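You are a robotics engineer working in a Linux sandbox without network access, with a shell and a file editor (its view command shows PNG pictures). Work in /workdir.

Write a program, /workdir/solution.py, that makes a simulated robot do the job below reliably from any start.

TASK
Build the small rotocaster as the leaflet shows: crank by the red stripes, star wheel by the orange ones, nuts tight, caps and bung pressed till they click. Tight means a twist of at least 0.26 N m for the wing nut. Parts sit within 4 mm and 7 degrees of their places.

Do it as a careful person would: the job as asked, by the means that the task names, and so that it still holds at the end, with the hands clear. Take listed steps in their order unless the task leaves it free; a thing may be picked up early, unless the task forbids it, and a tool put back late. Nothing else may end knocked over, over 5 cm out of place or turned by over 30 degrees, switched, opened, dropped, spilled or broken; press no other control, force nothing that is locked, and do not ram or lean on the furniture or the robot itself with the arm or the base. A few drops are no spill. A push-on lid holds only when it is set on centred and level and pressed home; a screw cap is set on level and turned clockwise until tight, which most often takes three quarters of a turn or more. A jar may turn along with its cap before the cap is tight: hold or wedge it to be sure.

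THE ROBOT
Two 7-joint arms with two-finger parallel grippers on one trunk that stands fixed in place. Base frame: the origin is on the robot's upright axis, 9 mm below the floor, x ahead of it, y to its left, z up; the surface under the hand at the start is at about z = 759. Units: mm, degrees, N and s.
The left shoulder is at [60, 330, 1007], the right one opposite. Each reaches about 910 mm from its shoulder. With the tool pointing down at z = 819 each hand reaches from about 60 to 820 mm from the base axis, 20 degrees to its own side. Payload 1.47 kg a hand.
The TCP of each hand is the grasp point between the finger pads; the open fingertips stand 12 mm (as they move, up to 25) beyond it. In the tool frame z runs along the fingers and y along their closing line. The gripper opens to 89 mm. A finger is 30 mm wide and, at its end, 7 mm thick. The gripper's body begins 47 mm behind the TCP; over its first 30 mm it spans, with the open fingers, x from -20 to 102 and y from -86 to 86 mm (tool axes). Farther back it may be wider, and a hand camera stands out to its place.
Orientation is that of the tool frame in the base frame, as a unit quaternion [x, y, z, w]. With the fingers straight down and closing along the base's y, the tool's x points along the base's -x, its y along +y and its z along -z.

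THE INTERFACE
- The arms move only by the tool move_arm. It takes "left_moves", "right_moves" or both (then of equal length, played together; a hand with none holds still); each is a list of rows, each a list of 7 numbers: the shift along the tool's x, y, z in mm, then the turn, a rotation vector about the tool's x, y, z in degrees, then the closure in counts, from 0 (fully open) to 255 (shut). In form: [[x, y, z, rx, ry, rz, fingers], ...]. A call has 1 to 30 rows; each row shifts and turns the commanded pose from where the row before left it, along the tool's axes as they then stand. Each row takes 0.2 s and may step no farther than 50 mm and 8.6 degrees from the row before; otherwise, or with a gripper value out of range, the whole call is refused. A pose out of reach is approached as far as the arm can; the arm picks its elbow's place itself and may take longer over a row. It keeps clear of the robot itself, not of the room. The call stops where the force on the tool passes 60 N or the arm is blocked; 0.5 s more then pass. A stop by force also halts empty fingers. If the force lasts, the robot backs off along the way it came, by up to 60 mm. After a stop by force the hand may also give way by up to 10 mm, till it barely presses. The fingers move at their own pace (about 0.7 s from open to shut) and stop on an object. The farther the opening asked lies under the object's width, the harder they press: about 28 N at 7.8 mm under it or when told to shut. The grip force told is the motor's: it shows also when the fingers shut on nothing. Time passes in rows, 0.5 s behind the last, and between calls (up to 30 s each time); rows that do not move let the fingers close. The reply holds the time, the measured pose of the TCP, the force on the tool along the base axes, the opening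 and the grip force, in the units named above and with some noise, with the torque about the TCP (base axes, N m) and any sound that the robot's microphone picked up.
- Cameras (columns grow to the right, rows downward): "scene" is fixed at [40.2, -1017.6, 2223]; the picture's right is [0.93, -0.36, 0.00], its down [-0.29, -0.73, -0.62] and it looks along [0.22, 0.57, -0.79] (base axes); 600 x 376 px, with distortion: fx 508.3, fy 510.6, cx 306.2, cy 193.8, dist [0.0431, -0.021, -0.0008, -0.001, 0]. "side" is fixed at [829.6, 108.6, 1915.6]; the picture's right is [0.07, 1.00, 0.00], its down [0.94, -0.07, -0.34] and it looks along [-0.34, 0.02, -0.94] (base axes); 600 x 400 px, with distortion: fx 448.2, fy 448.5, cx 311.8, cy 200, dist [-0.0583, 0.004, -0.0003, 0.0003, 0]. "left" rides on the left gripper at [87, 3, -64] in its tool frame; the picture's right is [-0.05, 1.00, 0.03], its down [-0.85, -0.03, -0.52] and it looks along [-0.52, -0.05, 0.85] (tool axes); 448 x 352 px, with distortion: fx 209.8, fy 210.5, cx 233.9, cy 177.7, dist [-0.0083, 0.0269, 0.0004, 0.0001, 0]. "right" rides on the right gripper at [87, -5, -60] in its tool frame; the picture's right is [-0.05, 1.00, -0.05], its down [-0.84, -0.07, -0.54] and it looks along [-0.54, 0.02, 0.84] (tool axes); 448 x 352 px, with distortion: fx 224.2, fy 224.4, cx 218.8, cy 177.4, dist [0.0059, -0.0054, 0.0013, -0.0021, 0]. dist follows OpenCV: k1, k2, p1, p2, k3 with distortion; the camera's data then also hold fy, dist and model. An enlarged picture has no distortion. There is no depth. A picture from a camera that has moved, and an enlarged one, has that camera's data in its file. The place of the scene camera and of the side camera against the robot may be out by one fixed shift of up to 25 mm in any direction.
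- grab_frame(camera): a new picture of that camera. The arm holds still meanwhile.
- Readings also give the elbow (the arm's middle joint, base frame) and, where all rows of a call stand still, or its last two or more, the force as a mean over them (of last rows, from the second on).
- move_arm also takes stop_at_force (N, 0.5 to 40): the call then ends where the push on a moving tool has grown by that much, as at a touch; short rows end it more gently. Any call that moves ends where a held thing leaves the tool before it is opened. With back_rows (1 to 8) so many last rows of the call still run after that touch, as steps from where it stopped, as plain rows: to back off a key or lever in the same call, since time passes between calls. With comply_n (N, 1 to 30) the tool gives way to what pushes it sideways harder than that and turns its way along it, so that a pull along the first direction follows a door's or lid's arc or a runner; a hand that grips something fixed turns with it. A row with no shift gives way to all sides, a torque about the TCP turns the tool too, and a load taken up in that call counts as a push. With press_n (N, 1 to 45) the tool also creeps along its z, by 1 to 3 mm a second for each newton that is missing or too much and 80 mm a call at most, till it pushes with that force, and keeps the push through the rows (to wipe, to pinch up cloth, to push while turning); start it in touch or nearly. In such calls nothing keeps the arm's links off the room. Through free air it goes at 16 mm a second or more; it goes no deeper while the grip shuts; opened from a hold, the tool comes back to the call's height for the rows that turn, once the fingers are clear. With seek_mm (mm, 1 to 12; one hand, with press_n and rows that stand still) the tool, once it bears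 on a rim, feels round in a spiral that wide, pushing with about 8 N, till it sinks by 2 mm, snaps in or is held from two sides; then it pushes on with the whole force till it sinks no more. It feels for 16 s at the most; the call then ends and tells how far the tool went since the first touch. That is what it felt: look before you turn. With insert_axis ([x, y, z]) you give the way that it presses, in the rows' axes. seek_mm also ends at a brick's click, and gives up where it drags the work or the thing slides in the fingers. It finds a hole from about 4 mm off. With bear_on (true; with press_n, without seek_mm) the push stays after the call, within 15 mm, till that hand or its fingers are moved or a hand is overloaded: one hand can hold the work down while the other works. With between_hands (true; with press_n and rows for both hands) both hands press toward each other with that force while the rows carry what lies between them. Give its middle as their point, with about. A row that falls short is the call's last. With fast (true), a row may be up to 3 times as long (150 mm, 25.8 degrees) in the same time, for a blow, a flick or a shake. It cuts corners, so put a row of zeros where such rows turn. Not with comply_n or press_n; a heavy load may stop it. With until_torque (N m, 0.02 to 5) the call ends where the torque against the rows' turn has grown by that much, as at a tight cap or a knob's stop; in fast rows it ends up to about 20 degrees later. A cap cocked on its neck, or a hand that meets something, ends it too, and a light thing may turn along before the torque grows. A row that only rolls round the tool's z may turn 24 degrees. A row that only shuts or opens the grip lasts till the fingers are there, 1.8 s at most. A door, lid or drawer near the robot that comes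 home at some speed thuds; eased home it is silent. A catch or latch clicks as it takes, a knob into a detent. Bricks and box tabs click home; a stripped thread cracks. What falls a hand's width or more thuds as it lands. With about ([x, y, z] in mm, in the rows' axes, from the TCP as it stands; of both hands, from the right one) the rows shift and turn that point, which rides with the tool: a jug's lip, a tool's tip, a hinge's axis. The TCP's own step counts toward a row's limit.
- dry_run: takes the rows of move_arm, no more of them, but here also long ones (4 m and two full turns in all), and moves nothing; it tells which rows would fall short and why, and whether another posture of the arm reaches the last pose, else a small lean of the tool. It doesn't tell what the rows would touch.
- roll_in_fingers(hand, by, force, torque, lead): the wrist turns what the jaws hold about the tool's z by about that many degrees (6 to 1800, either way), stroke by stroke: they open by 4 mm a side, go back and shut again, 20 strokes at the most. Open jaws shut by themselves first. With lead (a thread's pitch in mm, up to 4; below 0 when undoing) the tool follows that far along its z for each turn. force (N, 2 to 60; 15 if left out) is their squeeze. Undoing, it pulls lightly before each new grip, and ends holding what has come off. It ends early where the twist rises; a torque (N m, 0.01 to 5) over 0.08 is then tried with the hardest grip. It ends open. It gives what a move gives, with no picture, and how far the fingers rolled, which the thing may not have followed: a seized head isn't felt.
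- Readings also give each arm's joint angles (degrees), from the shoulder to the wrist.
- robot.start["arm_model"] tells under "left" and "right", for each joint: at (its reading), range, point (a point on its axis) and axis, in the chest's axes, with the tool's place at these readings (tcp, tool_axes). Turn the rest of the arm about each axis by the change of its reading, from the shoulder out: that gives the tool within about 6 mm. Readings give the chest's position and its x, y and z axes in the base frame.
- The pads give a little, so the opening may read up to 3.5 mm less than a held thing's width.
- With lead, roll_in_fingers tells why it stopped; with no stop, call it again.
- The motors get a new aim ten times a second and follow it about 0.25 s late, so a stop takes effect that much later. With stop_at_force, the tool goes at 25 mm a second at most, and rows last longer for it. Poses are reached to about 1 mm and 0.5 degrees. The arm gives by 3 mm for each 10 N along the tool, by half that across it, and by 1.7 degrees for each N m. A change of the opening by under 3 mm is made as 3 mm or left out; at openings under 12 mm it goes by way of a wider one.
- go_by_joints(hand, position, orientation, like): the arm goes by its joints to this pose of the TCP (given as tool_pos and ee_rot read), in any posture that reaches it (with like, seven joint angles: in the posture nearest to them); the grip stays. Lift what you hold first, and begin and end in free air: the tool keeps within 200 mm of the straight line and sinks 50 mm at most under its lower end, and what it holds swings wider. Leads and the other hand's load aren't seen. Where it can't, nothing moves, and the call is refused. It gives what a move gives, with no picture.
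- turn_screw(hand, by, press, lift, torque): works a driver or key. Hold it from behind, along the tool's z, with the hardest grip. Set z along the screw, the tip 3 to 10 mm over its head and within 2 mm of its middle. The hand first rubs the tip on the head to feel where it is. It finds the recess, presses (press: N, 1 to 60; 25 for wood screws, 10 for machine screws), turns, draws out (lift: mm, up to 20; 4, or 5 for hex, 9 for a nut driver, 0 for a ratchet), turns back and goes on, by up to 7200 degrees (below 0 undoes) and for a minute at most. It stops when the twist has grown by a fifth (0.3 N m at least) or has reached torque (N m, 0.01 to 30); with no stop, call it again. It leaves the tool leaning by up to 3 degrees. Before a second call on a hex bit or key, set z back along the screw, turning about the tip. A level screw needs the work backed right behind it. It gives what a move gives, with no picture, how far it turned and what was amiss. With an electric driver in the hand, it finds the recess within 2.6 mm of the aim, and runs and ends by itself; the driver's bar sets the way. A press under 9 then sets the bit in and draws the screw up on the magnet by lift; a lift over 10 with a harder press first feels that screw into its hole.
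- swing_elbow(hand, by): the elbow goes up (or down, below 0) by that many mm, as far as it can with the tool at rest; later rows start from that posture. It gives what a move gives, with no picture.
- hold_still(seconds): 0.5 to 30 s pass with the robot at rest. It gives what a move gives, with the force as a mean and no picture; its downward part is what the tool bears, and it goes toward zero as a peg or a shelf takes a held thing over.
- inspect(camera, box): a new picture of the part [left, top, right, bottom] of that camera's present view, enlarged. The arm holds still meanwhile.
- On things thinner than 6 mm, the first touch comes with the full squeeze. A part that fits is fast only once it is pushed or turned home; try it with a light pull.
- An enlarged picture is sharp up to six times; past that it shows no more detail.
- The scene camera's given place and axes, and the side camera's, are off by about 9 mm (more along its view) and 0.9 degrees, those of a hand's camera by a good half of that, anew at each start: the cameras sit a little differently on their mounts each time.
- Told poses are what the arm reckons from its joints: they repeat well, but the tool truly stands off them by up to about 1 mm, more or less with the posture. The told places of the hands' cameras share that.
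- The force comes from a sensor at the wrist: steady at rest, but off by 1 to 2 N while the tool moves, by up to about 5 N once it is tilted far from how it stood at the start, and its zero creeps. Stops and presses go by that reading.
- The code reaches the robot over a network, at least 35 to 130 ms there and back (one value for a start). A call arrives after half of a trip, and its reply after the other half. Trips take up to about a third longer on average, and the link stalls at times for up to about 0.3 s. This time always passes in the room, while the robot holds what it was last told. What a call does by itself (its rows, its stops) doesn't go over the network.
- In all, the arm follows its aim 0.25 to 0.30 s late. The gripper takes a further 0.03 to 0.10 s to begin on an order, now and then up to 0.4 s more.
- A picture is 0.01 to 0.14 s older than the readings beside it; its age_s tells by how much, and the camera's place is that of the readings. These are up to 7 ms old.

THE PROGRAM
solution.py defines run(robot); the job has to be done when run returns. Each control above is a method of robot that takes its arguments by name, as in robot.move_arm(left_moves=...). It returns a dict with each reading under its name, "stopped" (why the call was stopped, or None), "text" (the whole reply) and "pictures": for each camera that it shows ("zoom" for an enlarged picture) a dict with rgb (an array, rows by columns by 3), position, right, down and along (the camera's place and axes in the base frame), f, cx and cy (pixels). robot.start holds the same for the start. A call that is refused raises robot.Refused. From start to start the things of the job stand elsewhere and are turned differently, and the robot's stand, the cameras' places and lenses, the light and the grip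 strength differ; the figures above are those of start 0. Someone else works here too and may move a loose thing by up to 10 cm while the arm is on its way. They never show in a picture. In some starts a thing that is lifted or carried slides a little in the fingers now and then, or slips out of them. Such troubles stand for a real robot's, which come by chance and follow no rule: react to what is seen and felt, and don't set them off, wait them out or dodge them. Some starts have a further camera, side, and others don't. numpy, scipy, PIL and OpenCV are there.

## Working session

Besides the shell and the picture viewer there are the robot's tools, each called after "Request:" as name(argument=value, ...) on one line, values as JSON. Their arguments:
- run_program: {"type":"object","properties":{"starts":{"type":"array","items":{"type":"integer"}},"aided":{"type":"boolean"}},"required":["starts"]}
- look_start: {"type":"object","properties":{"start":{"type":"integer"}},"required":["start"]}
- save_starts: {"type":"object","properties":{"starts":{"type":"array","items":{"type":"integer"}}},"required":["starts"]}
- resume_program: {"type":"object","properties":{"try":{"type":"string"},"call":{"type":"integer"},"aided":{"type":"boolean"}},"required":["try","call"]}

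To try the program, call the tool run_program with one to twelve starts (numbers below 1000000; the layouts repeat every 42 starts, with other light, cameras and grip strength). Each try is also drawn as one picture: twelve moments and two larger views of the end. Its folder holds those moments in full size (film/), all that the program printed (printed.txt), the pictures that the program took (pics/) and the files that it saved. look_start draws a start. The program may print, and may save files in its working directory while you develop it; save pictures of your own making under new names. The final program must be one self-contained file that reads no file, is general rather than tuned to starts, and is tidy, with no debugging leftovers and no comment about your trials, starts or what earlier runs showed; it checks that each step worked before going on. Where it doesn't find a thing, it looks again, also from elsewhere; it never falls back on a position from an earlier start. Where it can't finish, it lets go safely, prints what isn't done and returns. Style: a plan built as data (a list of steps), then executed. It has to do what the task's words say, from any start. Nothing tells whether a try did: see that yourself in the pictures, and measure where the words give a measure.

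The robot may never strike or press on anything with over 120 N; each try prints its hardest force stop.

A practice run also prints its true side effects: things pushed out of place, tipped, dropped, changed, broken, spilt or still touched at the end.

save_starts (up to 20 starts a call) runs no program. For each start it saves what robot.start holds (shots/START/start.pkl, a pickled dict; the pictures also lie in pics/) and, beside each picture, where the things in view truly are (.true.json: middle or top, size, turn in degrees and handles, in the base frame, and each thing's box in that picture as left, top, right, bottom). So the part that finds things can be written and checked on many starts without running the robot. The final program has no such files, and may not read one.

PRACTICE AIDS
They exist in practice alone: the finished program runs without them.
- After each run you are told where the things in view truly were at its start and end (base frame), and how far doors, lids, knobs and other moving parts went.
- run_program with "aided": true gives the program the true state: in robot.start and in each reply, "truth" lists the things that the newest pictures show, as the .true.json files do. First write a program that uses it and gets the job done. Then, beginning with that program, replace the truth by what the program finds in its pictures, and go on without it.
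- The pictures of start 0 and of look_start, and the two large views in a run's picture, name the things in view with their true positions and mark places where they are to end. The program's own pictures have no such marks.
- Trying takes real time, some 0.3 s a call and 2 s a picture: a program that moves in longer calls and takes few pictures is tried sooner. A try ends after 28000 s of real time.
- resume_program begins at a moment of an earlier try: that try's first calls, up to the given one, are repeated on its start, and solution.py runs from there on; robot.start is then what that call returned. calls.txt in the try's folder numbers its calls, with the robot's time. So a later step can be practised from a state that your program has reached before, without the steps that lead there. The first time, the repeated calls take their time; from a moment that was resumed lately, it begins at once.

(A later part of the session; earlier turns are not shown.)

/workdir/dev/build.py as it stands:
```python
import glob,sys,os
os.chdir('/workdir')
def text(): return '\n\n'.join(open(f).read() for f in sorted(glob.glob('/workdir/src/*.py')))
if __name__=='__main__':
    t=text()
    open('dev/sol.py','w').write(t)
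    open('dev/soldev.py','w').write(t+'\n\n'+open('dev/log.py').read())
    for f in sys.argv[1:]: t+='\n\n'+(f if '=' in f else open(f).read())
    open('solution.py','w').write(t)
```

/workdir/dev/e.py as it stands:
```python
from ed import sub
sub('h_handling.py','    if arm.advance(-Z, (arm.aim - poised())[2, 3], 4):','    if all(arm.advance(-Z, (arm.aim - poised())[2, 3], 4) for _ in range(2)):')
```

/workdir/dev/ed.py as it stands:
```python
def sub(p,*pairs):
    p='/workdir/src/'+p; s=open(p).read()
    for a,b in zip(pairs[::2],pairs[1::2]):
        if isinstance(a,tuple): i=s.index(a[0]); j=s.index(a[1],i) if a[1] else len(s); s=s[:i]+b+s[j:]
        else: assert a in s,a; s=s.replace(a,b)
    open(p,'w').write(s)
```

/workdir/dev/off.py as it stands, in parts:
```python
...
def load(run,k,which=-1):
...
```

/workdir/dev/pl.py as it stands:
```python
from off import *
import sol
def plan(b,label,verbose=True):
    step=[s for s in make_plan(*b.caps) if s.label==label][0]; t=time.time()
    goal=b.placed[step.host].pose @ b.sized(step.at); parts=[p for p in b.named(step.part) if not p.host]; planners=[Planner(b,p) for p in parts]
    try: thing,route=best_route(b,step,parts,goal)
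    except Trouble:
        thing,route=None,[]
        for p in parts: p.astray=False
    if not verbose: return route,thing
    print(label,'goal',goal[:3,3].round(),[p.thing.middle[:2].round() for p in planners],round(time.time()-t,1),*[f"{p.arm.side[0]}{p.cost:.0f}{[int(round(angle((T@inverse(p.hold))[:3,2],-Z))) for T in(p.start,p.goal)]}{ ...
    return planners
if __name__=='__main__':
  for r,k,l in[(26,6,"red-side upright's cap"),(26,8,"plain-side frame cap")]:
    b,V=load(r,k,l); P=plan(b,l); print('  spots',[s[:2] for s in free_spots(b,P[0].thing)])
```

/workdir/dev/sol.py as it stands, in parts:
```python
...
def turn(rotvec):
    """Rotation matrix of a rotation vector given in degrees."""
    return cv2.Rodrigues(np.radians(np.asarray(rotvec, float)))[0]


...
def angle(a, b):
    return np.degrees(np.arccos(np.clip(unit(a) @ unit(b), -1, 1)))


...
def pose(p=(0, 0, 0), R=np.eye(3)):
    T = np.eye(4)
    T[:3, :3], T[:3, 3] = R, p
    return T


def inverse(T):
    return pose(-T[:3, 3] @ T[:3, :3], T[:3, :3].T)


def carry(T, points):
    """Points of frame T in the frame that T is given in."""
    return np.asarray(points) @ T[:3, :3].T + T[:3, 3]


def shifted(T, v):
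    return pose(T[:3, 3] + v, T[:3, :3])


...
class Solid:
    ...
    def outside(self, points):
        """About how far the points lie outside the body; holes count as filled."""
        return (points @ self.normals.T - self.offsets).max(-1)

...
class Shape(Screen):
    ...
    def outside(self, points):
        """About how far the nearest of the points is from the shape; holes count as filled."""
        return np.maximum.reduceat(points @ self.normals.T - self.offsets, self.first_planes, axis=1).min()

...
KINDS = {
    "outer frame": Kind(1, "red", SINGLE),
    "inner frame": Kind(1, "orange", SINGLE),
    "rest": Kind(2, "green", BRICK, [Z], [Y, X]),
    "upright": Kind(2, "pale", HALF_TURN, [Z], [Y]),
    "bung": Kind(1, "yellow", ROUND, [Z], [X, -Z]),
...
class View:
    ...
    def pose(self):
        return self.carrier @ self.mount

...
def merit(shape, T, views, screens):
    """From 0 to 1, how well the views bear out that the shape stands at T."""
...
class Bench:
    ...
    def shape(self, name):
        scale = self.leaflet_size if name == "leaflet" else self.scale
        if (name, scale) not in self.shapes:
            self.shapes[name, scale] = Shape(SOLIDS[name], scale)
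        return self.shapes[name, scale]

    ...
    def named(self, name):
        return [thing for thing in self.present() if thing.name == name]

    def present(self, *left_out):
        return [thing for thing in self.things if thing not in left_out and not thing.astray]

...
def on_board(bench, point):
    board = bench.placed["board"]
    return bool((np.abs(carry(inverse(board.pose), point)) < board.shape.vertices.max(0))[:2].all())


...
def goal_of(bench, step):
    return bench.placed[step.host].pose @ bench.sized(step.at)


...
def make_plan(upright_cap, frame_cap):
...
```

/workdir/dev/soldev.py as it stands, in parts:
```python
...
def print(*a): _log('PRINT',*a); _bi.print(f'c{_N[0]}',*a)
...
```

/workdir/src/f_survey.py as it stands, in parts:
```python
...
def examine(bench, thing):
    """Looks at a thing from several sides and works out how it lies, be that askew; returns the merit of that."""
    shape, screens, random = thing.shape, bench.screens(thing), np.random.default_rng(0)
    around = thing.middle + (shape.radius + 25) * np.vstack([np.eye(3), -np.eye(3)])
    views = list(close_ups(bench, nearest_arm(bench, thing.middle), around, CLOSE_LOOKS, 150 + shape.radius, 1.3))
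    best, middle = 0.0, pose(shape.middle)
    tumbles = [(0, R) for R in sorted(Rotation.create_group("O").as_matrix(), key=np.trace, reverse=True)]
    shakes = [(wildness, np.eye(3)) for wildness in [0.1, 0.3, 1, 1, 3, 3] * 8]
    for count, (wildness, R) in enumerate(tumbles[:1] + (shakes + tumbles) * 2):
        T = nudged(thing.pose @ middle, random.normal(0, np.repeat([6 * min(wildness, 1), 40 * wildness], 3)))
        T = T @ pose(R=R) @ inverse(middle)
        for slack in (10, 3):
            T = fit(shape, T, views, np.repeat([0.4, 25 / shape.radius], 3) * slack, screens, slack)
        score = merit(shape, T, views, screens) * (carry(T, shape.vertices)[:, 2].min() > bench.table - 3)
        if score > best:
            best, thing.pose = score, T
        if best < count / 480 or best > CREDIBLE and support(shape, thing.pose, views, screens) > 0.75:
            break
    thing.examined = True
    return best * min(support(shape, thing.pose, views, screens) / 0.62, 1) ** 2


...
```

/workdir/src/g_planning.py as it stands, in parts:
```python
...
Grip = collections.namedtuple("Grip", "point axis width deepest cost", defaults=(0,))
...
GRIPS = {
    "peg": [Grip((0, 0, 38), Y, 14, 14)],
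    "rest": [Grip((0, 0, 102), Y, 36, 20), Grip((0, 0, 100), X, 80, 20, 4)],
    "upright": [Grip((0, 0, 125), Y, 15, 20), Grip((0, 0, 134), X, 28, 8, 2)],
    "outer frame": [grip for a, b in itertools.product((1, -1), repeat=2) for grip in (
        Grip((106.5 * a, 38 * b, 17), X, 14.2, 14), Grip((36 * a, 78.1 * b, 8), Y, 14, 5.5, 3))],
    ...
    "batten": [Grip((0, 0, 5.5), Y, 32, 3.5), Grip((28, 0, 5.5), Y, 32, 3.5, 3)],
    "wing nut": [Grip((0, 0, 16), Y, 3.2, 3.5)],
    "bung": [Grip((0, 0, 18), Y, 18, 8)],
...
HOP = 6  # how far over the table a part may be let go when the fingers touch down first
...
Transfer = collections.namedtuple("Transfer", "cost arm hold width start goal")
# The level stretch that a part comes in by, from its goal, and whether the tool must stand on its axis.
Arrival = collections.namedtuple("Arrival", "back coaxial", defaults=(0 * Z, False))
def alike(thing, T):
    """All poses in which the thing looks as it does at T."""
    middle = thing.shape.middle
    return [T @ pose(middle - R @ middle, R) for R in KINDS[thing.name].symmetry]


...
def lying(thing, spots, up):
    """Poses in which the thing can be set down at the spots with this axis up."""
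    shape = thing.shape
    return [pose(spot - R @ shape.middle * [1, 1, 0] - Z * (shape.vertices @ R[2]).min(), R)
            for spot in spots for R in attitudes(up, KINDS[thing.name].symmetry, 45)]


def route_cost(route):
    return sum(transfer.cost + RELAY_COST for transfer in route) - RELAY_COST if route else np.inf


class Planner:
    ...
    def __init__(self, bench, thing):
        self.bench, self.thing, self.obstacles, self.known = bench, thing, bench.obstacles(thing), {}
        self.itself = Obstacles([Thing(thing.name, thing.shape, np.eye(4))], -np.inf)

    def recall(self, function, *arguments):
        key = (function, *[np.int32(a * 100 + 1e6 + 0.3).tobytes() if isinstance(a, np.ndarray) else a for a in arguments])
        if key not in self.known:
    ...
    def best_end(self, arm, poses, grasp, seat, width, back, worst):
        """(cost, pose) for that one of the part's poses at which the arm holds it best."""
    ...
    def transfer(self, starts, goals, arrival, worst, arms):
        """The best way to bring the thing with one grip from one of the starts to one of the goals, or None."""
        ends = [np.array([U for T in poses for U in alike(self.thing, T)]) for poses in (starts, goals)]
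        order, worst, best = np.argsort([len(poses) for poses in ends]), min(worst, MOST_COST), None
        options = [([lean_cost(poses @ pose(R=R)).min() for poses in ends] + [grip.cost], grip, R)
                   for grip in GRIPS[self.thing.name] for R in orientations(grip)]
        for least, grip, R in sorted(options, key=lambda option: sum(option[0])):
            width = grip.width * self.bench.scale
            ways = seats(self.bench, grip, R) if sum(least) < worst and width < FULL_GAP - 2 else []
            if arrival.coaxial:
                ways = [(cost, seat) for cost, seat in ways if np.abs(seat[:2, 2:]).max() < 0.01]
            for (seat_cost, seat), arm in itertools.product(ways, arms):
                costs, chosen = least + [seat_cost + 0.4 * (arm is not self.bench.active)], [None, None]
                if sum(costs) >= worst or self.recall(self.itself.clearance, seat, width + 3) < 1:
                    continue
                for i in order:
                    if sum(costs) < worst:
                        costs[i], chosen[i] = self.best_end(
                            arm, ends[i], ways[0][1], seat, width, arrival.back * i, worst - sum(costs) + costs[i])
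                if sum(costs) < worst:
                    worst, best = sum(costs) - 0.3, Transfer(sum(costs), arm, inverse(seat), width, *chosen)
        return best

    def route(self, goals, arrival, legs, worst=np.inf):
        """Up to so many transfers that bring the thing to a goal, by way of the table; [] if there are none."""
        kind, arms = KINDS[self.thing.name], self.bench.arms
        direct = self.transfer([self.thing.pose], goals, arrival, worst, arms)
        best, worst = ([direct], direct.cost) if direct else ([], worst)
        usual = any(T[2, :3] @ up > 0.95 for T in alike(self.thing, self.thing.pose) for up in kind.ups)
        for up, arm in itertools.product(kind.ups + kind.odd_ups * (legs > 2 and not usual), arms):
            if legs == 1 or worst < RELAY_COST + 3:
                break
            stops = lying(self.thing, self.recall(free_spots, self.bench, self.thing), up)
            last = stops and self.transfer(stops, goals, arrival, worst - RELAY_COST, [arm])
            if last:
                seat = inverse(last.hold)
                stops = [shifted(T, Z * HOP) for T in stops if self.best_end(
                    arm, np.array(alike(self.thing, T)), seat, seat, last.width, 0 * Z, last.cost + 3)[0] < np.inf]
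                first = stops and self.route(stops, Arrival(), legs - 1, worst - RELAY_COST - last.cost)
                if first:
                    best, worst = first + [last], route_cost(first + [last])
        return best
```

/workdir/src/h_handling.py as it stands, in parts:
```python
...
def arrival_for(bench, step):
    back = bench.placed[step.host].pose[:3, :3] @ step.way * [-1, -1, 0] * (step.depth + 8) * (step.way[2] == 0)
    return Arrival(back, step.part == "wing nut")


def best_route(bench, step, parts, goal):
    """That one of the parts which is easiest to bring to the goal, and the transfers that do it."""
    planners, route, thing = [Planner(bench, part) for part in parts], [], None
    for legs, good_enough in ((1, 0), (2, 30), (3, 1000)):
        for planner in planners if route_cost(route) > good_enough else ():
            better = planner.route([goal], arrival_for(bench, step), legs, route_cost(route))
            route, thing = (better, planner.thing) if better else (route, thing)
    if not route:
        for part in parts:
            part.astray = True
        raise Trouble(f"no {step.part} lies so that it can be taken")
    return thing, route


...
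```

```bash
cd /workdir && cat src/d_arm.py
```

```text
# ---------------------------------------------------------------------------
# An arm with its gripper and camera
# ---------------------------------------------------------------------------

FULL_GAP = 88.8
GIVE = 0.5  # mm that the arm yields for each newton
MOST_PRESS = 45  # N; a harder push has to be made by going deeper
DOWN = np.diag([1.0, -1.0, -1.0])


class Trouble(Exception):
    """Something didn't work out; the step is looked at afresh."""


def tool_axes(yaw, lean=(0, 0, 0)):
    """Fingers down with the camera toward `yaw`, then leaning by a rotation vector."""
    return turn(lean) @ turn(Z * yaw) @ DOWN


def yaw_of(T):
    """The yaw that the tool would have if it were set upright."""
    return heading(turn(unit(np.cross(Z, T[:3, 2])) * angle(-Z, T[:3, 2])) @ T[:3, 0])


def tip_reach(gap):
    """How far the fingertips stand beyond the TCP; the fingers swing on links."""
    return np.sqrt(55 ** 2 - ((gap - 18) / 2) ** 2) - 29.9


@functools.lru_cache(maxsize=None)
def hand_boxes(gap):
    """The hand as (low corner, high corner) boxes in the tool frame; the first four are the fingers."""
    tip, half = tip_reach(gap), gap / 2
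    finger = np.array([[(-16, half, tip - 42), (16, half + 7, tip)],
                       [(-8.5, half, tip - 46), (8.5, half + 13.5, tip - 8)],
                       [(-14, half + 1, tip - 75), (14, half + 26, tip - 41)],
                       [(-14, half + 1, tip - 85), (14, half + 38, tip - 49)],
                       [(-8, half + 1, tip - 95), (8, min(half + 51, 86), tip - 57)]])
    other = (finger * [1, -1, 1])
    fingers = np.stack([finger, np.sort(other, axis=1)], 1).reshape(-1, 2, 3)
    body = [[(-24, -52, -80), (24, 52, -47)], [(-40, -52, -160), (40, 52, -80)],
            [(-60, -17, -127), (-30, 17, -76)], [(70, -22, -108), (112, 22, -64)],
            [(35, -8, -130), (80, 8, -88)], [(-46, -46, -290), (46, 46, -160)]]
    return np.vstack([fingers, body])


def box_corners(boxes):
    picks = np.array(list(itertools.product((0, 1), repeat=3)))
    return boxes[:, picks, [0, 1, 2]].reshape(-1, 3)


def box_distance(boxes, points):
    """The least distance between any of the boxes and any of the points."""
    if not len(points):
        return np.inf
    apart = np.maximum(np.maximum(boxes[:, None, 0] - points, points - boxes[:, None, 1]), 0)
    return np.sqrt(np.einsum("bpj,bpj->bp", apart, apart).min())


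def sensitivity(tool, pivots, axes):
    """How the tool shifts and turns for a degree about each of the axes."""
    return np.c_[np.radians(np.cross(axes, tool[:3, 3] - pivots)), axes].T


class Arm:
    def __init__(self, robot, side):
        self.robot, self.side, self.reading = robot, side, robot.start
        self.outward = 1 if side == "left" else -1
        model = robot.start["arm_model"][side]
        chest = pose(robot.start["chest position"], np.array(robot.start["chest axes"]).T)
        self.zero, self.limits = np.array(model["at"]), np.array(model["range"])
        self.pivots, self.axes = carry(chest, model["point"]), unit(model["axis"]) @ chest[:3, :3].T
        self.zero_tool = chest @ pose(model["tcp"], np.array(model["tool_axes"]).T)
        self.shoulder, self.joint_errors = self.pivots[0], np.zeros(7)
        self.lens = View(robot.start["pictures"][side], self.tool)
        self.told_mount = self.mount = self.lens.mount
        self.aim, self.doubt, self.closure = self.tool, 1.0, 0
        self.parking = pose((280, self.outward * 680, 1120), tool_axes(self.outward * 57))
        self.load, self.hold, self.held_gap = None, None, 0.0
        self.idle_force, self.idle_twist, self.heard = np.zeros(3), 0.0, ""

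    @property
    def told_tool(self):
        return pose(self.read("tool_pos"), Rotation.from_quat(self.read("ee_rot")).as_matrix())

    @property
    def tool(self):
        return nudged(self.told_tool, self.jacobian(self.read("joint angles")) @ self.joint_errors)

    @property
    def gap(self):
        return float(self.read("finger_gap"))

    @property
    def force(self):
        return self.read("contact_force") - self.idle_force

    @property
    def twist(self):
        """The torque against a clockwise turn, as seen from above."""
        return self.read("moment")[2] - self.idle_twist

    @property
    def wanted_gap(self):
        return FULL_GAP * (1 - self.closure / 255)

    def read(self, name):
        return np.array(self.reading[f"{self.side}_{name}"], float)

    # Kinematics

    def chain(self, joints):
        """The tool's pose and each joint's pivot and axis at these joint angles."""
        R, p, pivots, axes = np.eye(3), np.zeros(3), [], []
        for pivot, axis, by in zip(self.pivots, self.axes, joints - self.zero):
            pivots.append(R @ pivot + p)
            axes.append(R @ axis)
            R = R @ turn(axis * by)
            p = pivots[-1] - R @ pivot
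        return pose(p, R) @ self.zero_tool, np.array(pivots), np.array(axes)

    def jacobian(self, joints):
        return sensitivity(*self.chain(joints))

    def solve(self, T, joints):
        """Joint angles near the given ones that put the tool at T, or None."""
        weights = np.array([1, 1, 1, 4, 4, 4])
        for _ in range(30):
            tool, pivots, axes = self.chain(joints)
            error = twist_between(tool, T) * weights
            if np.abs(error).max() < 0.5:
                return joints
            J = sensitivity(tool, pivots, axes) * weights[:, None]
            step = J.T @ np.linalg.solve(J @ J.T + 0.02 * np.eye(6), error)
            joints = joints + step / max(1, np.abs(step).max() / 20)
        return None

    def adopt(self, mount, joint_errors):
        """Goes by this calibration from now on."""
        self.mount, self.joint_errors = mount, joint_errors
        self.aim, self.doubt = self.tool, 1.0

    def bearing(self, T):
        return heading(T[:3, 3] - self.shoulder)

    def elbow_up(self, T):
        """The elbow-up joint angles for a tool pose, or None."""
        wrist = T[:3, 3] - 247 * T[:3, 2] - self.shoulder
        if np.linalg.norm(wrist) > 720:
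            return None
        bearing = heading(wrist)
        roll = wrap(yaw_of(T) - bearing)
        joints = self.solve(T, np.array([-self.outward * bearing, 10, 0, 105, 0, 65, self.outward * roll]))
        return None if joints is None else np.r_[joints[:6], wrap(joints[6])]

    def posture(self, T):
        """The joint angles for a tool pose, or None if it is out of easy reach."""
        joints = self.elbow_up(T)
        return joints if joints is not None and self.slack(joints) > 0 else None

    def forearm(self, T):
        """Points from about the elbow to the wrist, with the tool at T."""
        back = T[:3, 3] - 247 * T[:3, 2]
        part_way = 0.42 * (back - self.shoulder)
        elbow = self.shoulder + part_way + Z * np.sqrt(max(295 ** 2 - part_way @ part_way, 0))
        return np.linspace(elbow, back + 76 * unit(np.cross(T[:3, 2], np.cross(elbow - back, T[:3, 2]))), 9)

    def slack(self, joints):
        """About how many degrees the joints keep from their ends, from odd postures, and from the other arm."""
        ends = np.minimum(joints - self.limits[:, 0], self.limits[:, 1] - joints)
        from_other_arm = np.linalg.norm((self.chain(joints)[1] - self.shoulder * [1, -1, 1])[:, :2], axis=1).min()
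        return min(ends.min() - 4, ends[6] - 12, joints[1] + 66, joints[3] - 40, 140 - joints[5],
                   (from_other_arm - 270) / 3)

    def within_reach(self, T):
        """T, drawn toward the shoulder or pushed off it as far as the wrist needs."""
        wrist = T[:3, 3] - 247 * T[:3, 2] - self.shoulder
        out, farthest = np.hypot(*wrist[:2]), np.sqrt(max(655 ** 2 - wrist[2] ** 2, 250 ** 2))
        if not 210 < out < farthest and self.posture(T) is None:
            return shifted(T, unit(wrist * [1, 1, 0]) * (np.clip(out, 210, farthest) - out))
        return T

    def way_to(self, T):
        """The tool's poses while the joints turn evenly from where they are to their elbow-up angles for T."""
        now, then = self.read("joint angles"), self.elbow_up(T)
        if then is None:
            raise Trouble(f"the {self.side} arm can't reach that far")
        steps = int((np.abs(then - now) / [3, 3, 3, 3, 6, 6, 7.5]).max()) + 2
        return [self.aim, *[self.chain(joints)[0] for joints in np.linspace(now, then, steps)[1:-1]], T]

    # Moving

    def rows(self, path, stride):
        """Rows of move_arm that lead from the commanded pose through the poses of the path."""
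        rows, here = [], self.aim
        for T in path:
            shift, by = T[:3, 3] - here[:3, 3], rotvec(inverse(here) @ T)
            n = int(np.ceil(max(np.linalg.norm(shift) / stride, np.linalg.norm(by) / 8.4) - 1e-6))
            if np.abs([*shift, *by[:2]]).max() < 1e-6:
                shift, by, n = 0 * shift, by * Z, int(np.ceil(abs(by[2]) / 23))
            rows += [[*shift / n @ here[:3, :3] @ turn(by * i / n), *by / n] for i in range(n)]
            here = T
        return rows

    def set_gap(self, gap):
        """The opening that the fingers take from the next move on."""
        self.closure = int(np.clip(round(255 * (1 - gap / FULL_GAP)), 0, 255))

    def call(self, control, **arguments):
        try:
            reply = getattr(self.robot, control)(**arguments)
        except self.robot.Refused as refusal:
            raise Trouble(f"the {self.side} arm refused: {refusal}") from refusal
        self.heard += reply.get("heard") or ""
        return reply

    def note(self, reading):
        """Takes in the reply to a move; returns why the move was stopped, if it was."""
        self.reading = reading
        if self.load and self.gap < 0.6 * self.held_gap:
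            thing, self.load, self.aim, self.doubt = self.load, None, self.tool, 9.0
            thing.pose, thing.astray = self.tool @ self.hold, True
            raise Trouble(f"the {thing.name} has slipped out of the fingers")
        return reading["stopped"]

    def send(self, rows, **options):
        rows = [[float(v) for v in row] + [self.closure] for row in rows]
        return self.note(self.call("move_arm", **{self.side + "_moves": rows}, **options))

    def move(self, *path, stride=45, **options):
        """Goes through free air; True unless something stopped it."""
        rows = self.rows(path, stride) + [[0] * 6]
        self.doubt += (0.003 * np.linalg.norm(path[-1][:3, 3] - self.aim[:3, 3])) ** 2 + 1e-3
        self.aim = path[-1]
        if any(self.send(rows[i:i + 30], **options) for i in range(0, len(rows), 30)):
            self.aim, self.doubt = self.tool, 1.0
            return False
        miss = twist_between(self.aim, self.tool)
        arrived = np.abs(miss).max() < 2.5 or self.doubt > 5
        gain = self.doubt / (self.doubt + 0.12) if arrived else 1.0
        self.aim = nudged(self.aim, miss * np.repeat([gain, max(gain, 0.5)], 3))
        self.doubt = 0.12 * gain
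        return arrived

    def settle(self, T, point, way):
        """Goes to T, and tries again while this point of the tool ends off the line along `way`."""
        for _ in range(4):
            self.move(T)
            miss = carry(T, point) - carry(self.tool, point)
            if np.linalg.norm(np.cross(miss, way)) < 0.35 and abs(miss @ way) < 3:
                return
            T = shifted(T, -0.4 * way)
        if np.linalg.norm(miss) > 3:
            raise Trouble(f"the {self.side} hand can't get to its place")

    def tare(self):
        self.idle_force, self.idle_twist = self.read("contact_force"), self.read("moment")[2]

    def advance(self, way, distance, force, stride=4.0):
        """Goes straight on till it is pushed back with this force; True if it was."""
        n = int(np.clip(distance / stride, 1, 29)) + 1
        touched = self.send([[*way @ self.aim[:3, :3] * distance / n, 0, 0, 0]] * n, stop_at_force=force)
        gone = (self.tool - self.aim)[:3, 3] @ way if touched else distance
        self.aim = shifted(self.aim, way * gone)
        return bool(touched)

    def press(self, way, force, path=(), rest=5, **options):
        """Pushes along `way` with this force, all along the path; returns why it was stopped, if it was."""
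        rows = self.rows(path, 3) + [[0] * 6] * rest
        stopped = self.send(rows, press_n=float(np.clip(force - self.idle_force @ way, 1, MOST_PRESS)),
                            insert_axis=(way @ self.aim[:3, :3]).tolist(), **options)
        aim = path[-1] if path else self.aim
        self.aim = self.tool if stopped else shifted(aim, way * (((self.tool - aim)[:3, 3] - GIVE * self.force) @ way))
        self.doubt = 9.0
        if force > MOST_PRESS and not stopped:
            self.move(shifted(self.aim, way * (force - MOST_PRESS) * 0.3), stride=0.5)
        return stopped

    def yielded(self, way):
        """The commanded pose, moved so as to take most of the sideways strain off the hand."""
        return shifted(self.aim, 0.25 * (self.force - way * (self.force @ way)))

    def ease(self, way):
        """Stops pushing."""
        self.press(way, 1, rest=4 + int(np.linalg.norm(self.force) / 6))
        self.move(self.tool, stride=3)

    def room_to_roll(self, sense):
        """How many degrees the wrist may still roll clockwise (+1) or the other way (-1)."""
        return 158 + sense * self.outward * self.read("joint angles")[6]

    def grip(self, gap):
        self.set_gap(gap)
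        self.send([[0] * 6] * 2)

    def rejoin(self, T):
        """Goes to T by the joints, ending elbow-up; False if there is no way."""
        joints = self.posture(T)
        T = nudged(T, -self.jacobian(joints) @ self.joint_errors)
        try:
            reading = self.call("go_by_joints", hand=self.side, position=T[:3, 3].tolist(), like=joints.tolist(),
                                orientation=Rotation.from_matrix(T[:3, :3]).as_quat().tolist())
        except Trouble:
            return False
        stopped = self.note(reading)
        self.aim, self.doubt = self.tool, 1.0
        if stopped:
            raise Trouble(f"the {self.side} arm was held up on its way")
        return True

    # Looking

    def fingers(self):
        """The fingers as a shape, to tell what they hide; a little enlarged unless that would cover a thin load."""
        margin = np.array([-0.7, -0.2, -0.2] if 1.5 < self.gap < 6 else [1.2] * 3)
        return Screen([box(*extents.T) for extents in hand_boxes(self.gap)[:6] + [-margin, margin]])

    def picture(self, window=None):
        """A picture from the hand: all of it, or the window (left, top, right, bottom) enlarged."""
        if window is None:
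            picture = self.call("grab_frame", camera=self.side)["pictures"][self.side]
        else:
            window = [int(round(v)) for v in window]
            picture = self.call("inspect", camera=self.side, box=window)["pictures"]["zoom"]
        told, jacobian = camera_pose(picture) @ inverse(self.told_mount), self.jacobian(self.read("joint angles"))
        view = View(picture, nudged(told, jacobian @ self.joint_errors), self.mount)
        view.arm, view.fingers, view.told, view.jacobian = self, self.fingers(), told, jacobian
        return view

    def look(self, points, margin=1.25):
        """An enlarged picture that takes in these points."""
        size = self.lens.size
        pixels = np.clip(self.lens.project(points, self.tool @ self.mount), 0, size)
        half = size * np.clip((np.ptp(pixels, axis=0) * margin / size).max(), 1 / 6, 0.995) / 2
        middle = np.clip((pixels.min(0) + pixels.max(0)) / 2, half, size - half)
        return self.picture([*middle - half, *middle + half])

    def with_camera_at(self, eye, R):
        return pose(eye - R @ self.mount[:3, 3], R)
```

```bash
cd /workdir && for r in 024_start1 025_start2 026_start7 031_start46 031_start49 031_start50; do echo == $r; grep -n "PRINT.*slipped" runs/$r/log.txt | cut -d: -f1 | while read n; do sed -n "$((n-5)),$((n+14))p" runs/$r/log.txt | grep -v "(state)" | sed 's/\[[0-9]*s /[/' | cut -c1-190 | awk '!/go_b/ || /heard|held|left the/' ; done; done
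```

```text
== 024_start1
[c570 p111]    move r {'stop_at_force': 4} -> stopped in row 12 (right hand): the force on the tool changed by as much as was asked; the commanded pose now   [278.1  91.5 945.7] F [-1.4  1.1
[c570 p111] PRINT crank: the crank met something on its way down
[c572 p111]  set_down [382. 308. 773.]
[c576 p111]    move r {} -> stopped in row 2 (right hand): the held thing left the tool; the commanded pose is now the measured one  [418.1 251.2 838.1] F [-0.9  1.3 -0.1] M [-0.2  -0.14 -0.
[c576 p111] PRINT crank: the crank has slipped out of the fingers
[c589 p114]  cand crank False (0.61, [392, 282, 767])
[c589 p114]  take crank left 0.37 [0, 0] w 19.12 [425. 258. 767.]
[c591 p115]    sight crank [ 1.  -0.7 -0. ] [-0.  -0.   0.6] sup 0.72
[c600 p116]    hand crank [-1.   0.  -0.2] [-0.   1.4  0.1] sup 0.89
[c601 p117]    sight outer frame [ 1.8 -0.2 -0. ] [-0.  -0.  -0.1] sup 0.8
[c605 p118]    hand crank [ 0.1  0.1 -0.1] [-0.   0.4 -0.1] sup 0.83
[c605 p118]    host outer frame [ 0.7  0.5 -0.8] [ 0. -0. -0.] sup 0.73
[c608 p118]    move l {'stop_at_force': 3} -> stopped in row 18 (left hand): the force on the tool changed by as much as was asked; the commanded pose now l  [299.6  92.4 933.3] F [-0.6 -0.3
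[c609 p118]    move l {'press_n': 7.000000086915997} ->   [301.   92.5 932.3] F [-5.8 -0.2 -2.4] M [ 0.15  0.18 -0.26] g 18.8
[c609 p118]   SHORT -4.12
[c616 p120]   CHECK [ 1.  -0.1 -0.8  2.8 -0.3  0.1]
[c616 p120] == STATE star wheel
[c616 p120]  take star wheel right 2.98 [8, 7] w 45.54 [ 733. -351.  800.]
[c620 p121]    sight star wheel [-0.4 -0.9 -0.1] [-0.2  0.   1.1] sup 0.84
[c625 p121]    move r {} -> stopped in row 5 (right hand): the held thing left the tool; the commanded pose is now the measured one  [ 709.8 -291.2  903.9] F [-1.4  1.2 -0.1] M [-0.18 -0.21 
[c625 p121] PRINT star wheel: the star wheel has slipped out of the fingers
[c633 p124]  cand star wheel False (0.54, [652, -281, 765]) (0.25, [658, -287, 780]) (0.24, [648, -290, 780]) (0.24, [651, -293, 780])
[c633 p124]  take star wheel right 26.14 [53, 37] w 45.54 [ 652. -281.  765.]
[c636 p125]    sight star wheel [ 0.2 -2.7  0.2] [-0. -0.  0.] sup 0.61
[c648 p126]    hand star wheel [-0.7  0.4  0. ] [-0.2 -0.1  0.2] sup 0.64
[c649 p127]    sight inner frame [-1.5 -1.   1.2] [ 0.2 -0.   0.2] sup 0.92
[c653 p128]    hand star wheel [-0.9 -0.1  1. ] [-0.   0.4  0.1] sup 0.73
[c653 p128]    host inner frame [-1.2 -0.1  0.6] [-0.   0.  -0.1] sup 0.89
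[c656 p128]    move r {'press_n': 8.015884054002694} ->   [488.9 128.6 943.1] F [-1.9  6.7 -0.5] M [ 0.03 -0.19 -0.17] g 46.5
[c656 p128]   SHORT -4.98
[c657 p128]    move r {'press_n': 2.015884054002694} ->   [490.  129.2 942. ] F [-2.   2.6 -0.4] M [-0.08 -0.19 -0.19] g 46.5
[c659 p129]    hand star wheel [-0.6 -0.   0.7] [ 0.   0.5 -0. ] sup 0.8
== 025_start2
[c539 p110]  take star wheel right 28.57 [52, 37] w 41.55 [ 730. -369.  749.]
[c546 p111]    sight star wheel [ 0.5 -0.3  0.7] [-0.2 -0.   0.2] sup 0.8
[c553 p111]    move r {} -> stopped in row 5 (right hand): the held thing left the tool; the commanded pose is now the measured one  [ 693.7 -332.4  862.9] F [-1.1 -1.   1.1] M [0.2  0.02 0.
[c553 p111] PRINT star wheel: the star wheel has slipped out of the fingers
[c561 p114]  cand star wheel False (0.43, [686, -386, 749]) (0.26, [680, -384, 763]) (0.08, [790, -313, 781])
[c561 p114]  cand wing nut False (0.32, [673, -370, 742]) (0.26, [323, -534, 742]) (0.24, [283, -104, 742]) (0.24, [291, -158, 742])
[c561 p114]  take star wheel right 28.17 [52, 37] w 41.55 [ 686. -386.  749.]
[c566 p115]    sight star wheel [1.9 3.8 2.5] [ 1.7  0.  -1.3] sup 0.66
[c575 p116]    hand star wheel [ 3.4 -0.2 14.8] [ 0.  -2.5  0. ] sup 0.51
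[c576 p117]    sight inner frame [-0.8 -0.2  0.6] [0. 0. 0.] sup 0.92
[c579 p117]    move r {'stop_at_force': 4} -> stopped in row 15 (right hand): the force on the tool changed by as much as was asked; the commanded pose now   [556.2  22.3 933.9] F [-0.8 -0.8
[c579 p117] PRINT star wheel: the star wheel met something on its way down
[c581 p117]  set_down [310.  30. 769.]
[c583 p118]    hand star wheel [-0. -0. -0.] [0. 0. 0.] sup 0.2
[c595 p121]  cand star wheel False (0.57, [300, 43, 763]) (0.57, [300, 43, 763]) (0.26, [290, 55, 749]) (0.0, [794, -312, 781])
== 026_start7
[c94 p32]   CHECK [-1.4 -0.3  1.3 -0.1  1.9  0. ]
[c94 p32] == STATE orange-side rest
[c94 p32]  take rest left 0.08 [0, 0] w 33.85 [353. 673. 799.]
[c96 p33]    sight rest [-0.4  0.3 -0. ] [-0.  0.  0.] sup 0.89
[c101 p33]    move l {} -> stopped in row 7 (left hand): the held thing left the tool; the commanded pose is now the measured one  [420.3 518.4 922.5] F [ 0.1 -0.2 -0.1] M [0.01 0.   0.  ] g
[c101 p33] PRINT orange-side rest: the rest has slipped out of the fingers
[c109 p36]  cand rest False (0.84, [371, 577, 743]) (0.39, [372, 570, 743])
[c109 p36]  take rest left 0.71 [7, 8] w 33.85 [371. 577. 799.]
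[c111 p37]    sight rest [ 0.3  0.  -0. ] [-0.   0.  -0.4] sup 0.94
[c118 p38]    hand rest [-1.1  0.1  3.2] [-0.1 -1.   0. ] sup 0.93
[c119 p39]    sight board [ 0.9  0.1 -0.1] [ 0.  -0.   0.1] sup 0.88
[c123 p40]    hand rest [ 0.  -0.  -0.2] [-0.   0.2 -0. ] sup 0.96
[c123 p40]    host board [-0.8 -0.  -0.7] [-0. -0. -0.] sup 0.86
[c126 p40]    move l {'stop_at_force': 3} -> stopped in row 12 (left hand): the force on the tool changed by as much as was asked; the commanded pose now l  [594.2 120.7 855.5] F [ 0.  -0.2 
[c127 p40]    move l {'press_n': 5.80000010179428} ->   [594.2 120.3 855.4] F [-1.7  0.4  4.9] M [ 0.17 -0.07  0.04] g 33.6
[c127 p40]   SHORT -0.64
[c128 p40]    move l {'press_n': 1.0} ->   [593.8 121.1 855.5] F [0.1 0.  0.1] M [ 0.01 -0.06  0.03] g 33.6
[c130 p41]    hand rest [0.1 0.  0.5] [-0.  -0.2 -0. ] sup 0.92
[c130 p41]    host board [-0.8 -0.2 -0.7] [-0. -0.  0.] sup 0.88
== 031_start46
[c703 p143] == STATE first wing nut
[c703 p143]  take wing nut left 1.06 [0, 0] w 3.11 [ 422. -193.  765.]
[c706 p144]    sight wing nut [-0.2  0.6 -0. ] [ 0.  -0.1 -7.6] sup 0.9
[c711 p144]    move l {} -> stopped in row 4 (left hand): the held thing left the tool; the commanded pose is now the measured one  [ 420.8 -193.9  821.6] F [-0.5  0.7  0.6] M [-0.1  -0.08 -
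[c711 p144] PRINT first wing nut: the wing nut has slipped out of the fingers
[c722 p147]  cand wing nut False (0.61, [425, -192, 755]) (0.55, [425, -193, 755]) (0.53, [425, -193, 755]) (0.49, [425, -192, 755])
[c722 p147]  take wing nut left 3.46 [0, 0] w 3.11 [ 425. -192.  765.]
[c727 p148]    sight wing nut [-0.2  1.  -0. ] [ 0.  -0.  -1.1] sup 0.93
[c737 p149]    hand wing nut [-0.3 -0.2 -0. ] [ 0.  -0.1 -0.1] sup 0.91
== 031_start49
[c741 p141]    sight wing nut [-0.1 -0.7 -0. ] [-0.  -0.   8.1] sup 0.89
[c748 p141]  set_down [410. -25. 749.]
[c749 p141]    move r {} -> stopped in row 2 (right hand): the held thing left the tool; the commanded pose is now the measured one  [ 529.9 -307.3  832.6] F [-0.2  0.4  0.5] M [-0.09 -0.03 
[c749 p141] PRINT first wing nut: the wing nut has slipped out of the fingers
[c757 p144]  cand wing nut False (0.57, [531, -310, 743]) (0.51, [531, -311, 743]) (0.47, [532, -312, 743]) (0.46, [531, -311, 743])
[c757 p144]  take wing nut right 0.08 [0, 0] w 3.0 [ 531. -310.  753.]
[c760 p145]    sight wing nut [ 1.5 -1.2 -0. ] [ 0.  -0.   1.7] sup 0.92
[c767 p145]  set_down [410. -25. 749.]
[c770 p146]    hand wing nut [0.  0.2 0.1] [-0.  -0.1  0.1] sup 0.93
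[c773 p146]    move r {'stop_at_force': 2.5} -> stopped in row 14 (right hand): the force on the tool changed by as much as was asked; the commanded pose now   [410.3 -24.9 779.5] F [0.2 0.7
[c776 p146]  take wing nut left 3.58 [0, 0] w 3.0 [410. -25. 753.]
== 031_start50
[c406 p84]  take black cap right 3.33 [7, 8] w 37.56 [ 311. -209.  763.]
[c410 p85]    sight black cap [-0.1  0.5  0. ] [-0. -0. -0.] sup 0.88
[c419 p85]    go_b r {} -> stopped (right hand): the held thing left the tool; the commanded pose is now the measured one {'heard': 'thud'} [ 426.9 -123.9  947.2] F [0.1 0.7 2.5] M [-0.05 -0
[c419 p85] PRINT orange-side frame cap: the black cap has slipped out of the fingers
[c427 p88]  cand black cap False (0.53, [426, -132, 753]) (0.51, [437, -135, 760]) (0.51, [437, -136, 760]) (0.46, [413, -125, 760])
[c427 p88]  take black cap left 2.41 [0, 0] w 37.56 [ 426. -132.  763.]
[c433 p89]    sight black cap [ 3.9  0.8 -0. ] [ 0.  -0.   3.1] sup 0.59
[c440 p91]  examine black cap 0.0 [ 426.2 -131.8  762.8] [0. 0. 1.]
```

```bash
cd /workdir/dev && python3 - <<'E'
from ed import sub
sub('g_planning.py',"kind.ups + kind.odd_ups * (legs > 2 and not usual)","kind.ups + kind.odd_ups * (not usual)")
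E
cat > plan_odd.py <<'E'
from pl import *
def d(p): return f"{p.arm.side[0]}{p.cost:.0f}({','.join(str(int(round(angle((T@inverse(p.hold))[:3,2],-Z)))) for T in(p.start,p.goal))})"
LAB=['peg','orange-side rest','plain-side upright',"red-side upright's cap",'plain-side frame cap','crank','star wheel','lower mould','upper mould','batten','second wing nut','bung']
if __name__=='__main__':
  only=[a for a in sys.argv[1:] if not a.isdigit()]
  for k in [int(a) for a in sys.argv[1:] if a.isdigit()]:
    for l in LAB:
        if only and not any(o in l for o in only): continue
        rnd=np.random.default_rng(k+len(l))
        b,V=load(31,k,l); step=[s for s in make_plan(*b.caps) if s.label==l][0]
        parts=[p for p in b.named(step.part) if not p.host]; th=parts[0]
        for p in parts[1:]: b.things.remove(p)
        start=th.middle; goal=goal_of(b,step)[:3,3]; o=[]
        for up in KINDS[th.name].ups[1:]+KINDS[th.name].odd_ups:
            for _ in range(300):
                p=start+(goal-start)*rnd.uniform(0,.8)+rnd.normal(0,35,3); p[2]=b.table
                T=lying(th,[p],up)[0]; T=pose(p,turn(Z*rnd.uniform(0,360)))@shifted(T,-p); th.pose=T
                pts=carry(T,th.shape.skin)
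                if all(x.shape.outside(carry(inverse(x.pose),pts))>3 for x in b.present(th)) and not on_board(b,p): break
            t=time.time(); r,_=plan(b,l,False)
            o.append(f"{'XYZ'[np.abs(up).argmax()]}{'-'*int(up.sum()<0)}:"+('>'.join(map(d,r)) or f'NONE{p[:2].round()}')+f'[{time.time()-t:.0f}s]')
        print(k,th.name,*o,flush=True)
E
(timeout 560 python3 plan_odd.py 42 44 > /tmp/a.txt 2>&1 &  timeout 560 python3 plan_odd.py 48 49 > /tmp/b.txt 2>&1; wait); cat /tmp/a.txt /tmp/b.txt
```

```text
42 peg X:r4(0,0)>l23(52,38)[21s]
42 rest Y:l21(38,52)[0s] X:l15(38,52)[0s]
42 upright Y:r22(37,53)[0s]
42 blue cap Y:l21(38,53)[0s] X:r18(30,60)>l2(0,0)[7s] Z-:NONE[ 455. -100.][29s]
42 black cap Y:r24(45,45)[0s] X:l16(38,52)>l2(0,0)[4s] Z-:NONE[ 611. -279.][27s]
42 crank Z-:r20(38,53)>l18(53,38)[3s] X:l18(53,38)[0s]
42 star wheel Y:r29(53,38)[2s]
42 lower mould Y:r17(38,52)>r4(0,0)[3s] X:r0(0,0)>r20(60,30)[6s] Z-:r18(52,38)>r20(60,30)[5s]
42 upper mould Y:r17(38,52)>r0(0,0)[1s] X:r0(0,0)>r16(38,53)[4s] Z-:r23(38,52)>r16(37,53)[3s]
42 batten Y:NONE[ 541. -130.][4s]
42 wing nut Y:NONE[567.  21.][0s]
42 bung X:NONE[589.  -1.][15s] Z-:NONE[569.  10.][13s]
44 peg X:r23(52,38)[2s]
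44 rest Y:l22(37,53)[0s] X:l15(38,53)[0s]
44 upright Y:r23(30,60)[0s]
44 blue cap Y:r2(0,0)>l21(37,53)[6s] X:r17(37,52)>r2(0,0)[5s] Z-:NONE[ 502. -187.][21s]
44 black cap Y:r22(52,38)[0s] X:r16(38,52)>r1(0,0)[4s] Z-:NONE[ 626. -291.][25s]
44 crank Z-:NONE[706.  -9.][8s] X:r19(60,30)>l1(0,0)[3s]
44 star wheel Y:r28(52,38)[2s]
44 lower mould Y:NONE[ 493. -197.][9s] X:r15(38,52)>r3(0,0)[3s] Z-:r19(45,45)>r21(60,30)[5s]
44 upper mould Y:NONE[ 543. -179.][8s] X:r17(38,52)[0s] Z-:r24(38,52)>r16(52,38)[4s]
44 batten Y:NONE[ 518. -221.][5s]
44 wing nut Y:NONE[ 633. -143.][1s]
44 bung X:NONE[ 603. -122.][14s] Z-:NONE[ 621. -158.][13s]
48 peg X:r24(38,52)[1s]
48 rest Y:l21(38,53)[0s] X:l15(45,45)[0s]
48 upright Y:r5(0,0)>r22(37,52)[4s]
48 black cap Y:r2(0,0)>r28(60,30)>l2(0,0)[13s] X:NONE[ 411. -219.][14s] Z-:NONE[ 521. -221.][13s]
48 blue cap Y:l9(15,15)>l22(60,30)[6s] X:NONE[ 343. -314.][24s] Z-:NONE[ 406. -287.][26s]
48 crank Z-:NONE[ 253. -543.][4s] X:NONE[ 342. -166.][4s]
48 star wheel Y:r41(52,38)[17s]
48 lower mould Y:r16(52,38)>r3(0,0)[3s] X:r17(52,38)>r3(0,0)[3s] Z-:r21(38,52)>r22(60,30)[7s]
48 upper mould Y:r27(60,30)[1s] X:r18(52,38)[0s] Z-:r24(45,45)>r16(45,45)[9s]
48 batten Y:NONE[ 343. -125.][6s]
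48 wing nut Y:NONE[ 437. -233.][1s]
48 bung X:r19(38,52)>r1(0,0)[2s] Z-:NONE[ 494. -282.][15s]
49 peg X:l23(52,38)[2s]
49 rest Y:l23(30,60)[1s] X:l14(38,52)[0s]
49 upright Y:l7(8,8)>l22(37,52)[5s]
49 blue cap Y:r25(60,30)>l2(0,0)[4s] X:NONE[669.  40.][13s] Z-:NONE[ 637. -168.][12s]
49 black cap Y:l22(52,38)[0s] X:NONE[565.  28.][23s] Z-:NONE[496.  38.][24s]
49 crank Z-:NONE[ 574. -183.][3s] X:l17(46,45)>l5(15,15)[3s]
49 star wheel Y:r25(30,60)[2s]
49 lower mould Y:r16(52,38)>l4(0,0)[4s] X:r22(38,52)[1s] Z-:r18(38,52)>r20(60,30)[6s]
49 upper mould Y:l16(52,38)>l0(0,0)[3s] X:l16(38,52)[0s] Z-:r23(38,52)>l16(38,52)[4s]
49 batten Y:NONE[423.  27.][6s]
49 wing nut Y:NONE[471.  14.][1s]
49 bung X:NONE[696.  47.][16s] Z-:NONE[646.  -3.][15s]
```

```bash
cd /workdir && python3 dev/build.py && cd dev && (timeout 570 python3 plan_odd.py 42 44 > /tmp/a.txt 2>&1 &  timeout 570 python3 plan_odd.py 48 49 > /tmp/b.txt 2>&1; wait); cat /tmp/a.txt /tmp/b.txt | grep -v "peg\|rest\|upright\|star"
```

```text
42 blue cap Y:l21(38,53)[0s] X:r18(30,60)>l2(0,0)[8s] Z-:r25(38,52)>r17(37,52)>l2(0,0)[40s]
42 black cap Y:r24(45,45)[0s] X:l16(38,52)>l2(0,0)[4s] Z-:NONE[ 611. -279.][37s]
42 crank Z-:r20(38,53)>l18(53,38)[2s] X:l18(53,38)[0s]
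42 lower mould Y:r17(38,52)>r4(0,0)[5s] X:r0(0,0)>r20(60,30)[5s] Z-:r18(52,38)>r20(60,30)[5s]
42 upper mould Y:r17(38,52)>r0(0,0)[2s] X:r0(0,0)>r16(38,53)[3s] Z-:r23(38,52)>r16(37,53)[3s]
42 batten Y:NONE[ 541. -130.][4s]
42 wing nut Y:NONE[567.  21.][1s]
42 bung X:l1(0,0)>l19(37,52)>l1(0,0)[23s] Z-:NONE[569.  10.][27s]
44 blue cap Y:r2(0,0)>l21(37,53)[6s] X:r17(37,52)>r2(0,0)[6s] Z-:r26(38,52)>r16(37,52)>r2(0,0)[28s]
44 black cap Y:r22(52,38)[0s] X:r16(38,52)>r1(0,0)[4s] Z-:r26(38,52)>r16(37,52)>r1(0,0)[28s]
44 crank Z-:r3(8,8)>r21(38,53)>l16(39,53)[15s] X:r19(60,30)>l1(0,0)[3s]
44 lower mould Y:r1(0,0)>r16(38,52)>r3(0,0)[12s] X:r15(38,52)>r3(0,0)[4s] Z-:r19(45,45)>r21(60,30)[5s]
44 upper mould Y:r1(0,0)>r16(38,52)>r0(0,0)[9s] X:r17(38,52)[0s] Z-:r24(38,52)>r16(52,38)[3s]
44 batten Y:NONE[ 518. -221.][5s]
44 wing nut Y:NONE[ 633. -143.][1s]
44 bung X:NONE[ 603. -122.][25s] Z-:NONE[ 621. -158.][36s]
48 black cap Y:r2(0,0)>r28(60,30)>l2(0,0)[13s] X:l1(0,0)>l15(52,38)>l2(0,0)[15s] Z-:r27(30,60)>r17(37,52)>r2(0,0)[18s]
48 blue cap Y:l9(15,15)>l22(60,30)[6s] X:r3(8,8)>r17(37,52)>r1(0,0)[19s] Z-:r24(38,52)>r18(37,52)>r1(0,0)[32s]
48 crank Z-:r19(38,53)>r18(60,30)>l2(0,0)[7s] X:r3(10,10)>l17(39,52)>l2(0,0)[7s]
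48 lower mould Y:r16(52,38)>r3(0,0)[4s] X:r17(52,38)>r3(0,0)[5s] Z-:r21(38,52)>r22(60,30)[5s]
48 upper mould Y:r27(60,30)[1s] X:r18(52,38)[0s] Z-:r24(45,45)>r16(45,45)[5s]
48 batten Y:NONE[ 343. -125.][6s]
48 wing nut Y:NONE[ 437. -233.][1s]
48 bung X:r19(38,52)>r1(0,0)[9s] Z-:NONE[ 494. -282.][31s]
49 blue cap Y:r25(60,30)>l2(0,0)[4s] X:l1(0,0)>l16(37,52)>l2(0,0)[13s] Z-:NONE[ 637. -168.][15s]
49 black cap Y:l22(52,38)[0s] X:l1(0,0)>l16(38,52)>l2(0,0)[14s] Z-:NONE[496.  38.][31s]
49 crank Z-:NONE[ 574. -183.][5s] X:l17(46,45)>l5(15,15)[3s]
49 lower mould Y:r16(52,38)>l4(0,0)[5s] X:r22(38,52)[2s] Z-:r18(38,52)>r20(60,30)[5s]
49 upper mould Y:l16(52,38)>l0(0,0)[4s] X:l16(38,52)[0s] Z-:r23(38,52)>l16(38,52)[3s]
49 batten Y:NONE[423.  27.][7s]
49 wing nut Y:NONE[471.  14.][1s]
49 bung X:r11(22,22)>l19(52,38)>l1(0,0)[27s] Z-:NONE[646.  -3.][37s]
```

```bash
cd /workdir/dev && python3 - <<'E'
from ed import sub
sub('g_planning.py',
'''    "wing nut": [Grip((0, 0, 16), Y, 3.2, 3.5)],''','''    "wing nut": [Grip((0, 0, 16), Y, 3.2, 3.5), Grip((0, 1.5, 12), X, 37.4, 3.5, 6)],''',
'''# The level stretch that a part comes in by, from its goal, and whether the tool must stand on its axis.''',
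'''# The level stretch that a part comes in by, from its goal, and whether it must be held by its first
# grip, with the tool on its axis.''',
'''def route_cost(route):''','''def drops(thing, T):
    """The poses in which the thing may be let go so as to end at T; a fallen nut rights itself from a tilt."""
    tilts = (-28, 28) if thing.name == "wing nut" and thing.pose[2, 2] < 0.5 < T[2, 2] else (0,)
    return [shifted(T @ pose(R=turn(X * tilt)), Z * (HOP + 0.4 * abs(tilt))) for tilt in tilts]


def route_cost(route):''',
'''for grip in GRIPS[self.thing.name] for R''','''for grip in GRIPS[self.thing.name][:1 if arrival.coaxial else None] for R''',
'''                stops = [shifted(T, Z * HOP) for T in stops if self.best_end(
                    arm, np.array(alike(self.thing, T)), seat, seat, last.width, 0 * Z, last.cost + 3)[0] < np.inf]
''','''                stops = [U for T in stops for U in drops(self.thing, T) if self.best_end(
                    arm, np.array(alike(self.thing, T)), seat, seat, last.width, 0 * Z, last.cost + 3)[0] < np.inf]
''')
sub('h_handling.py',
'''    for legs, good_enough in ((1, 0), (2, 30), (3, 1000)):
''','''    for legs, good_enough in ((1, 0), (2, 30), (3, 1000), (4, 1000)):
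''',
'''            better = planner.route([goal], arrival_for(bench, step), legs, route_cost(route))
''','''            better = planner.can_take and planner.route([goal], arrival_for(bench, step), legs, route_cost(route))
''')
sub('g_planning.py','''-np.inf)

    def recall''','''-np.inf)
        self.can_take = bool(self.transfer([thing.pose], [thing.pose], Arrival(), np.inf, bench.arms))

    def recall''')
sub('f_survey.py','''    best, middle = 0.0, pose(shape.middle)''','''    best, hope, middle = 0.0, 0.0, pose(shape.middle)''',
'''        score = merit(shape, T, views, screens) * (carry(T, shape.vertices)[:, 2].min() > bench.table - 3)
        if score > best:
            best, thing.pose = score, T
        if best < count / 480 or''','''        score = merit(shape, T, views, screens)
        hope = max(hope, score)
        if score > best and carry(T, shape.vertices)[:, 2].min() > bench.table - 3:
            best, thing.pose = score, T
        if hope < count / 480 or''')
E
cd .. && python3 dev/build.py && cd dev && (timeout 570 python3 plan_odd.py 42 44 nut bung "frame cap" > /tmp/a.txt 2>&1 &  timeout 570 python3 plan_odd.py 49 48 nut crank "cap" > /tmp/b.txt 2>&1; wait); cat /tmp/a.txt /tmp/b.txt
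```

```text
42 black cap Y:r24(45,45)[1s] X:l16(38,52)>l2(0,0)[6s] Z-:r3(0,0)>l25(38,52)>l16(37,52)>l2(0,0)[107s]
42 wing nut Y:l11(8,8)>r24(30,55)>l2(0,0)[10s]
42 bung X:l1(0,0)>l19(37,52)>l1(0,0)[23s] Z-:NONE[569.  10.][66s]
44 black cap Y:r22(52,38)[1s] X:r16(38,52)>r1(0,0)[4s] Z-:r26(38,52)>r16(37,52)>r1(0,0)[31s]
44 wing nut Y:r7(0,0)>r23(30,55)>r1(0,0)[13s]
44 bung X:NONE[ 603. -122.][4s] Z-:NONE[ 621. -158.][61s]
49 blue cap Y:r25(60,30)>l2(0,0)[6s] X:l1(0,0)>l16(37,52)>l2(0,0)[17s] Z-:r4(0,0)>l25(38,52)>l16(38,52)>l2(0,0)[65s]
49 black cap Y:l22(52,38)[1s] X:l1(0,0)>l16(38,52)>l2(0,0)[16s] Z-:NONE[496.  38.][3s]
49 crank Z-:r1(0,0)>l20(45,46)>l17(53,38)>l5(15,15)[18s] X:l17(46,45)>l5(15,15)[3s]
49 wing nut Y:l23(30,55)>l1(0,0)[1s]
48 black cap Y:r2(0,0)>r28(60,30)>l2(0,0)[13s] X:l1(0,0)>l15(52,38)>l2(0,0)[14s] Z-:r27(30,60)>r17(37,52)>r2(0,0)[18s]
48 blue cap Y:l9(15,15)>l22(60,30)[7s] X:r3(8,8)>r17(37,52)>r1(0,0)[20s] Z-:r24(38,52)>r18(37,52)>r1(0,0)[33s]
48 crank Z-:r19(38,53)>r18(60,30)>l2(0,0)[9s] X:r3(10,10)>l17(39,52)>l2(0,0)[7s]
48 wing nut Y:r23(37,47)>r1(0,0)[1s]
```

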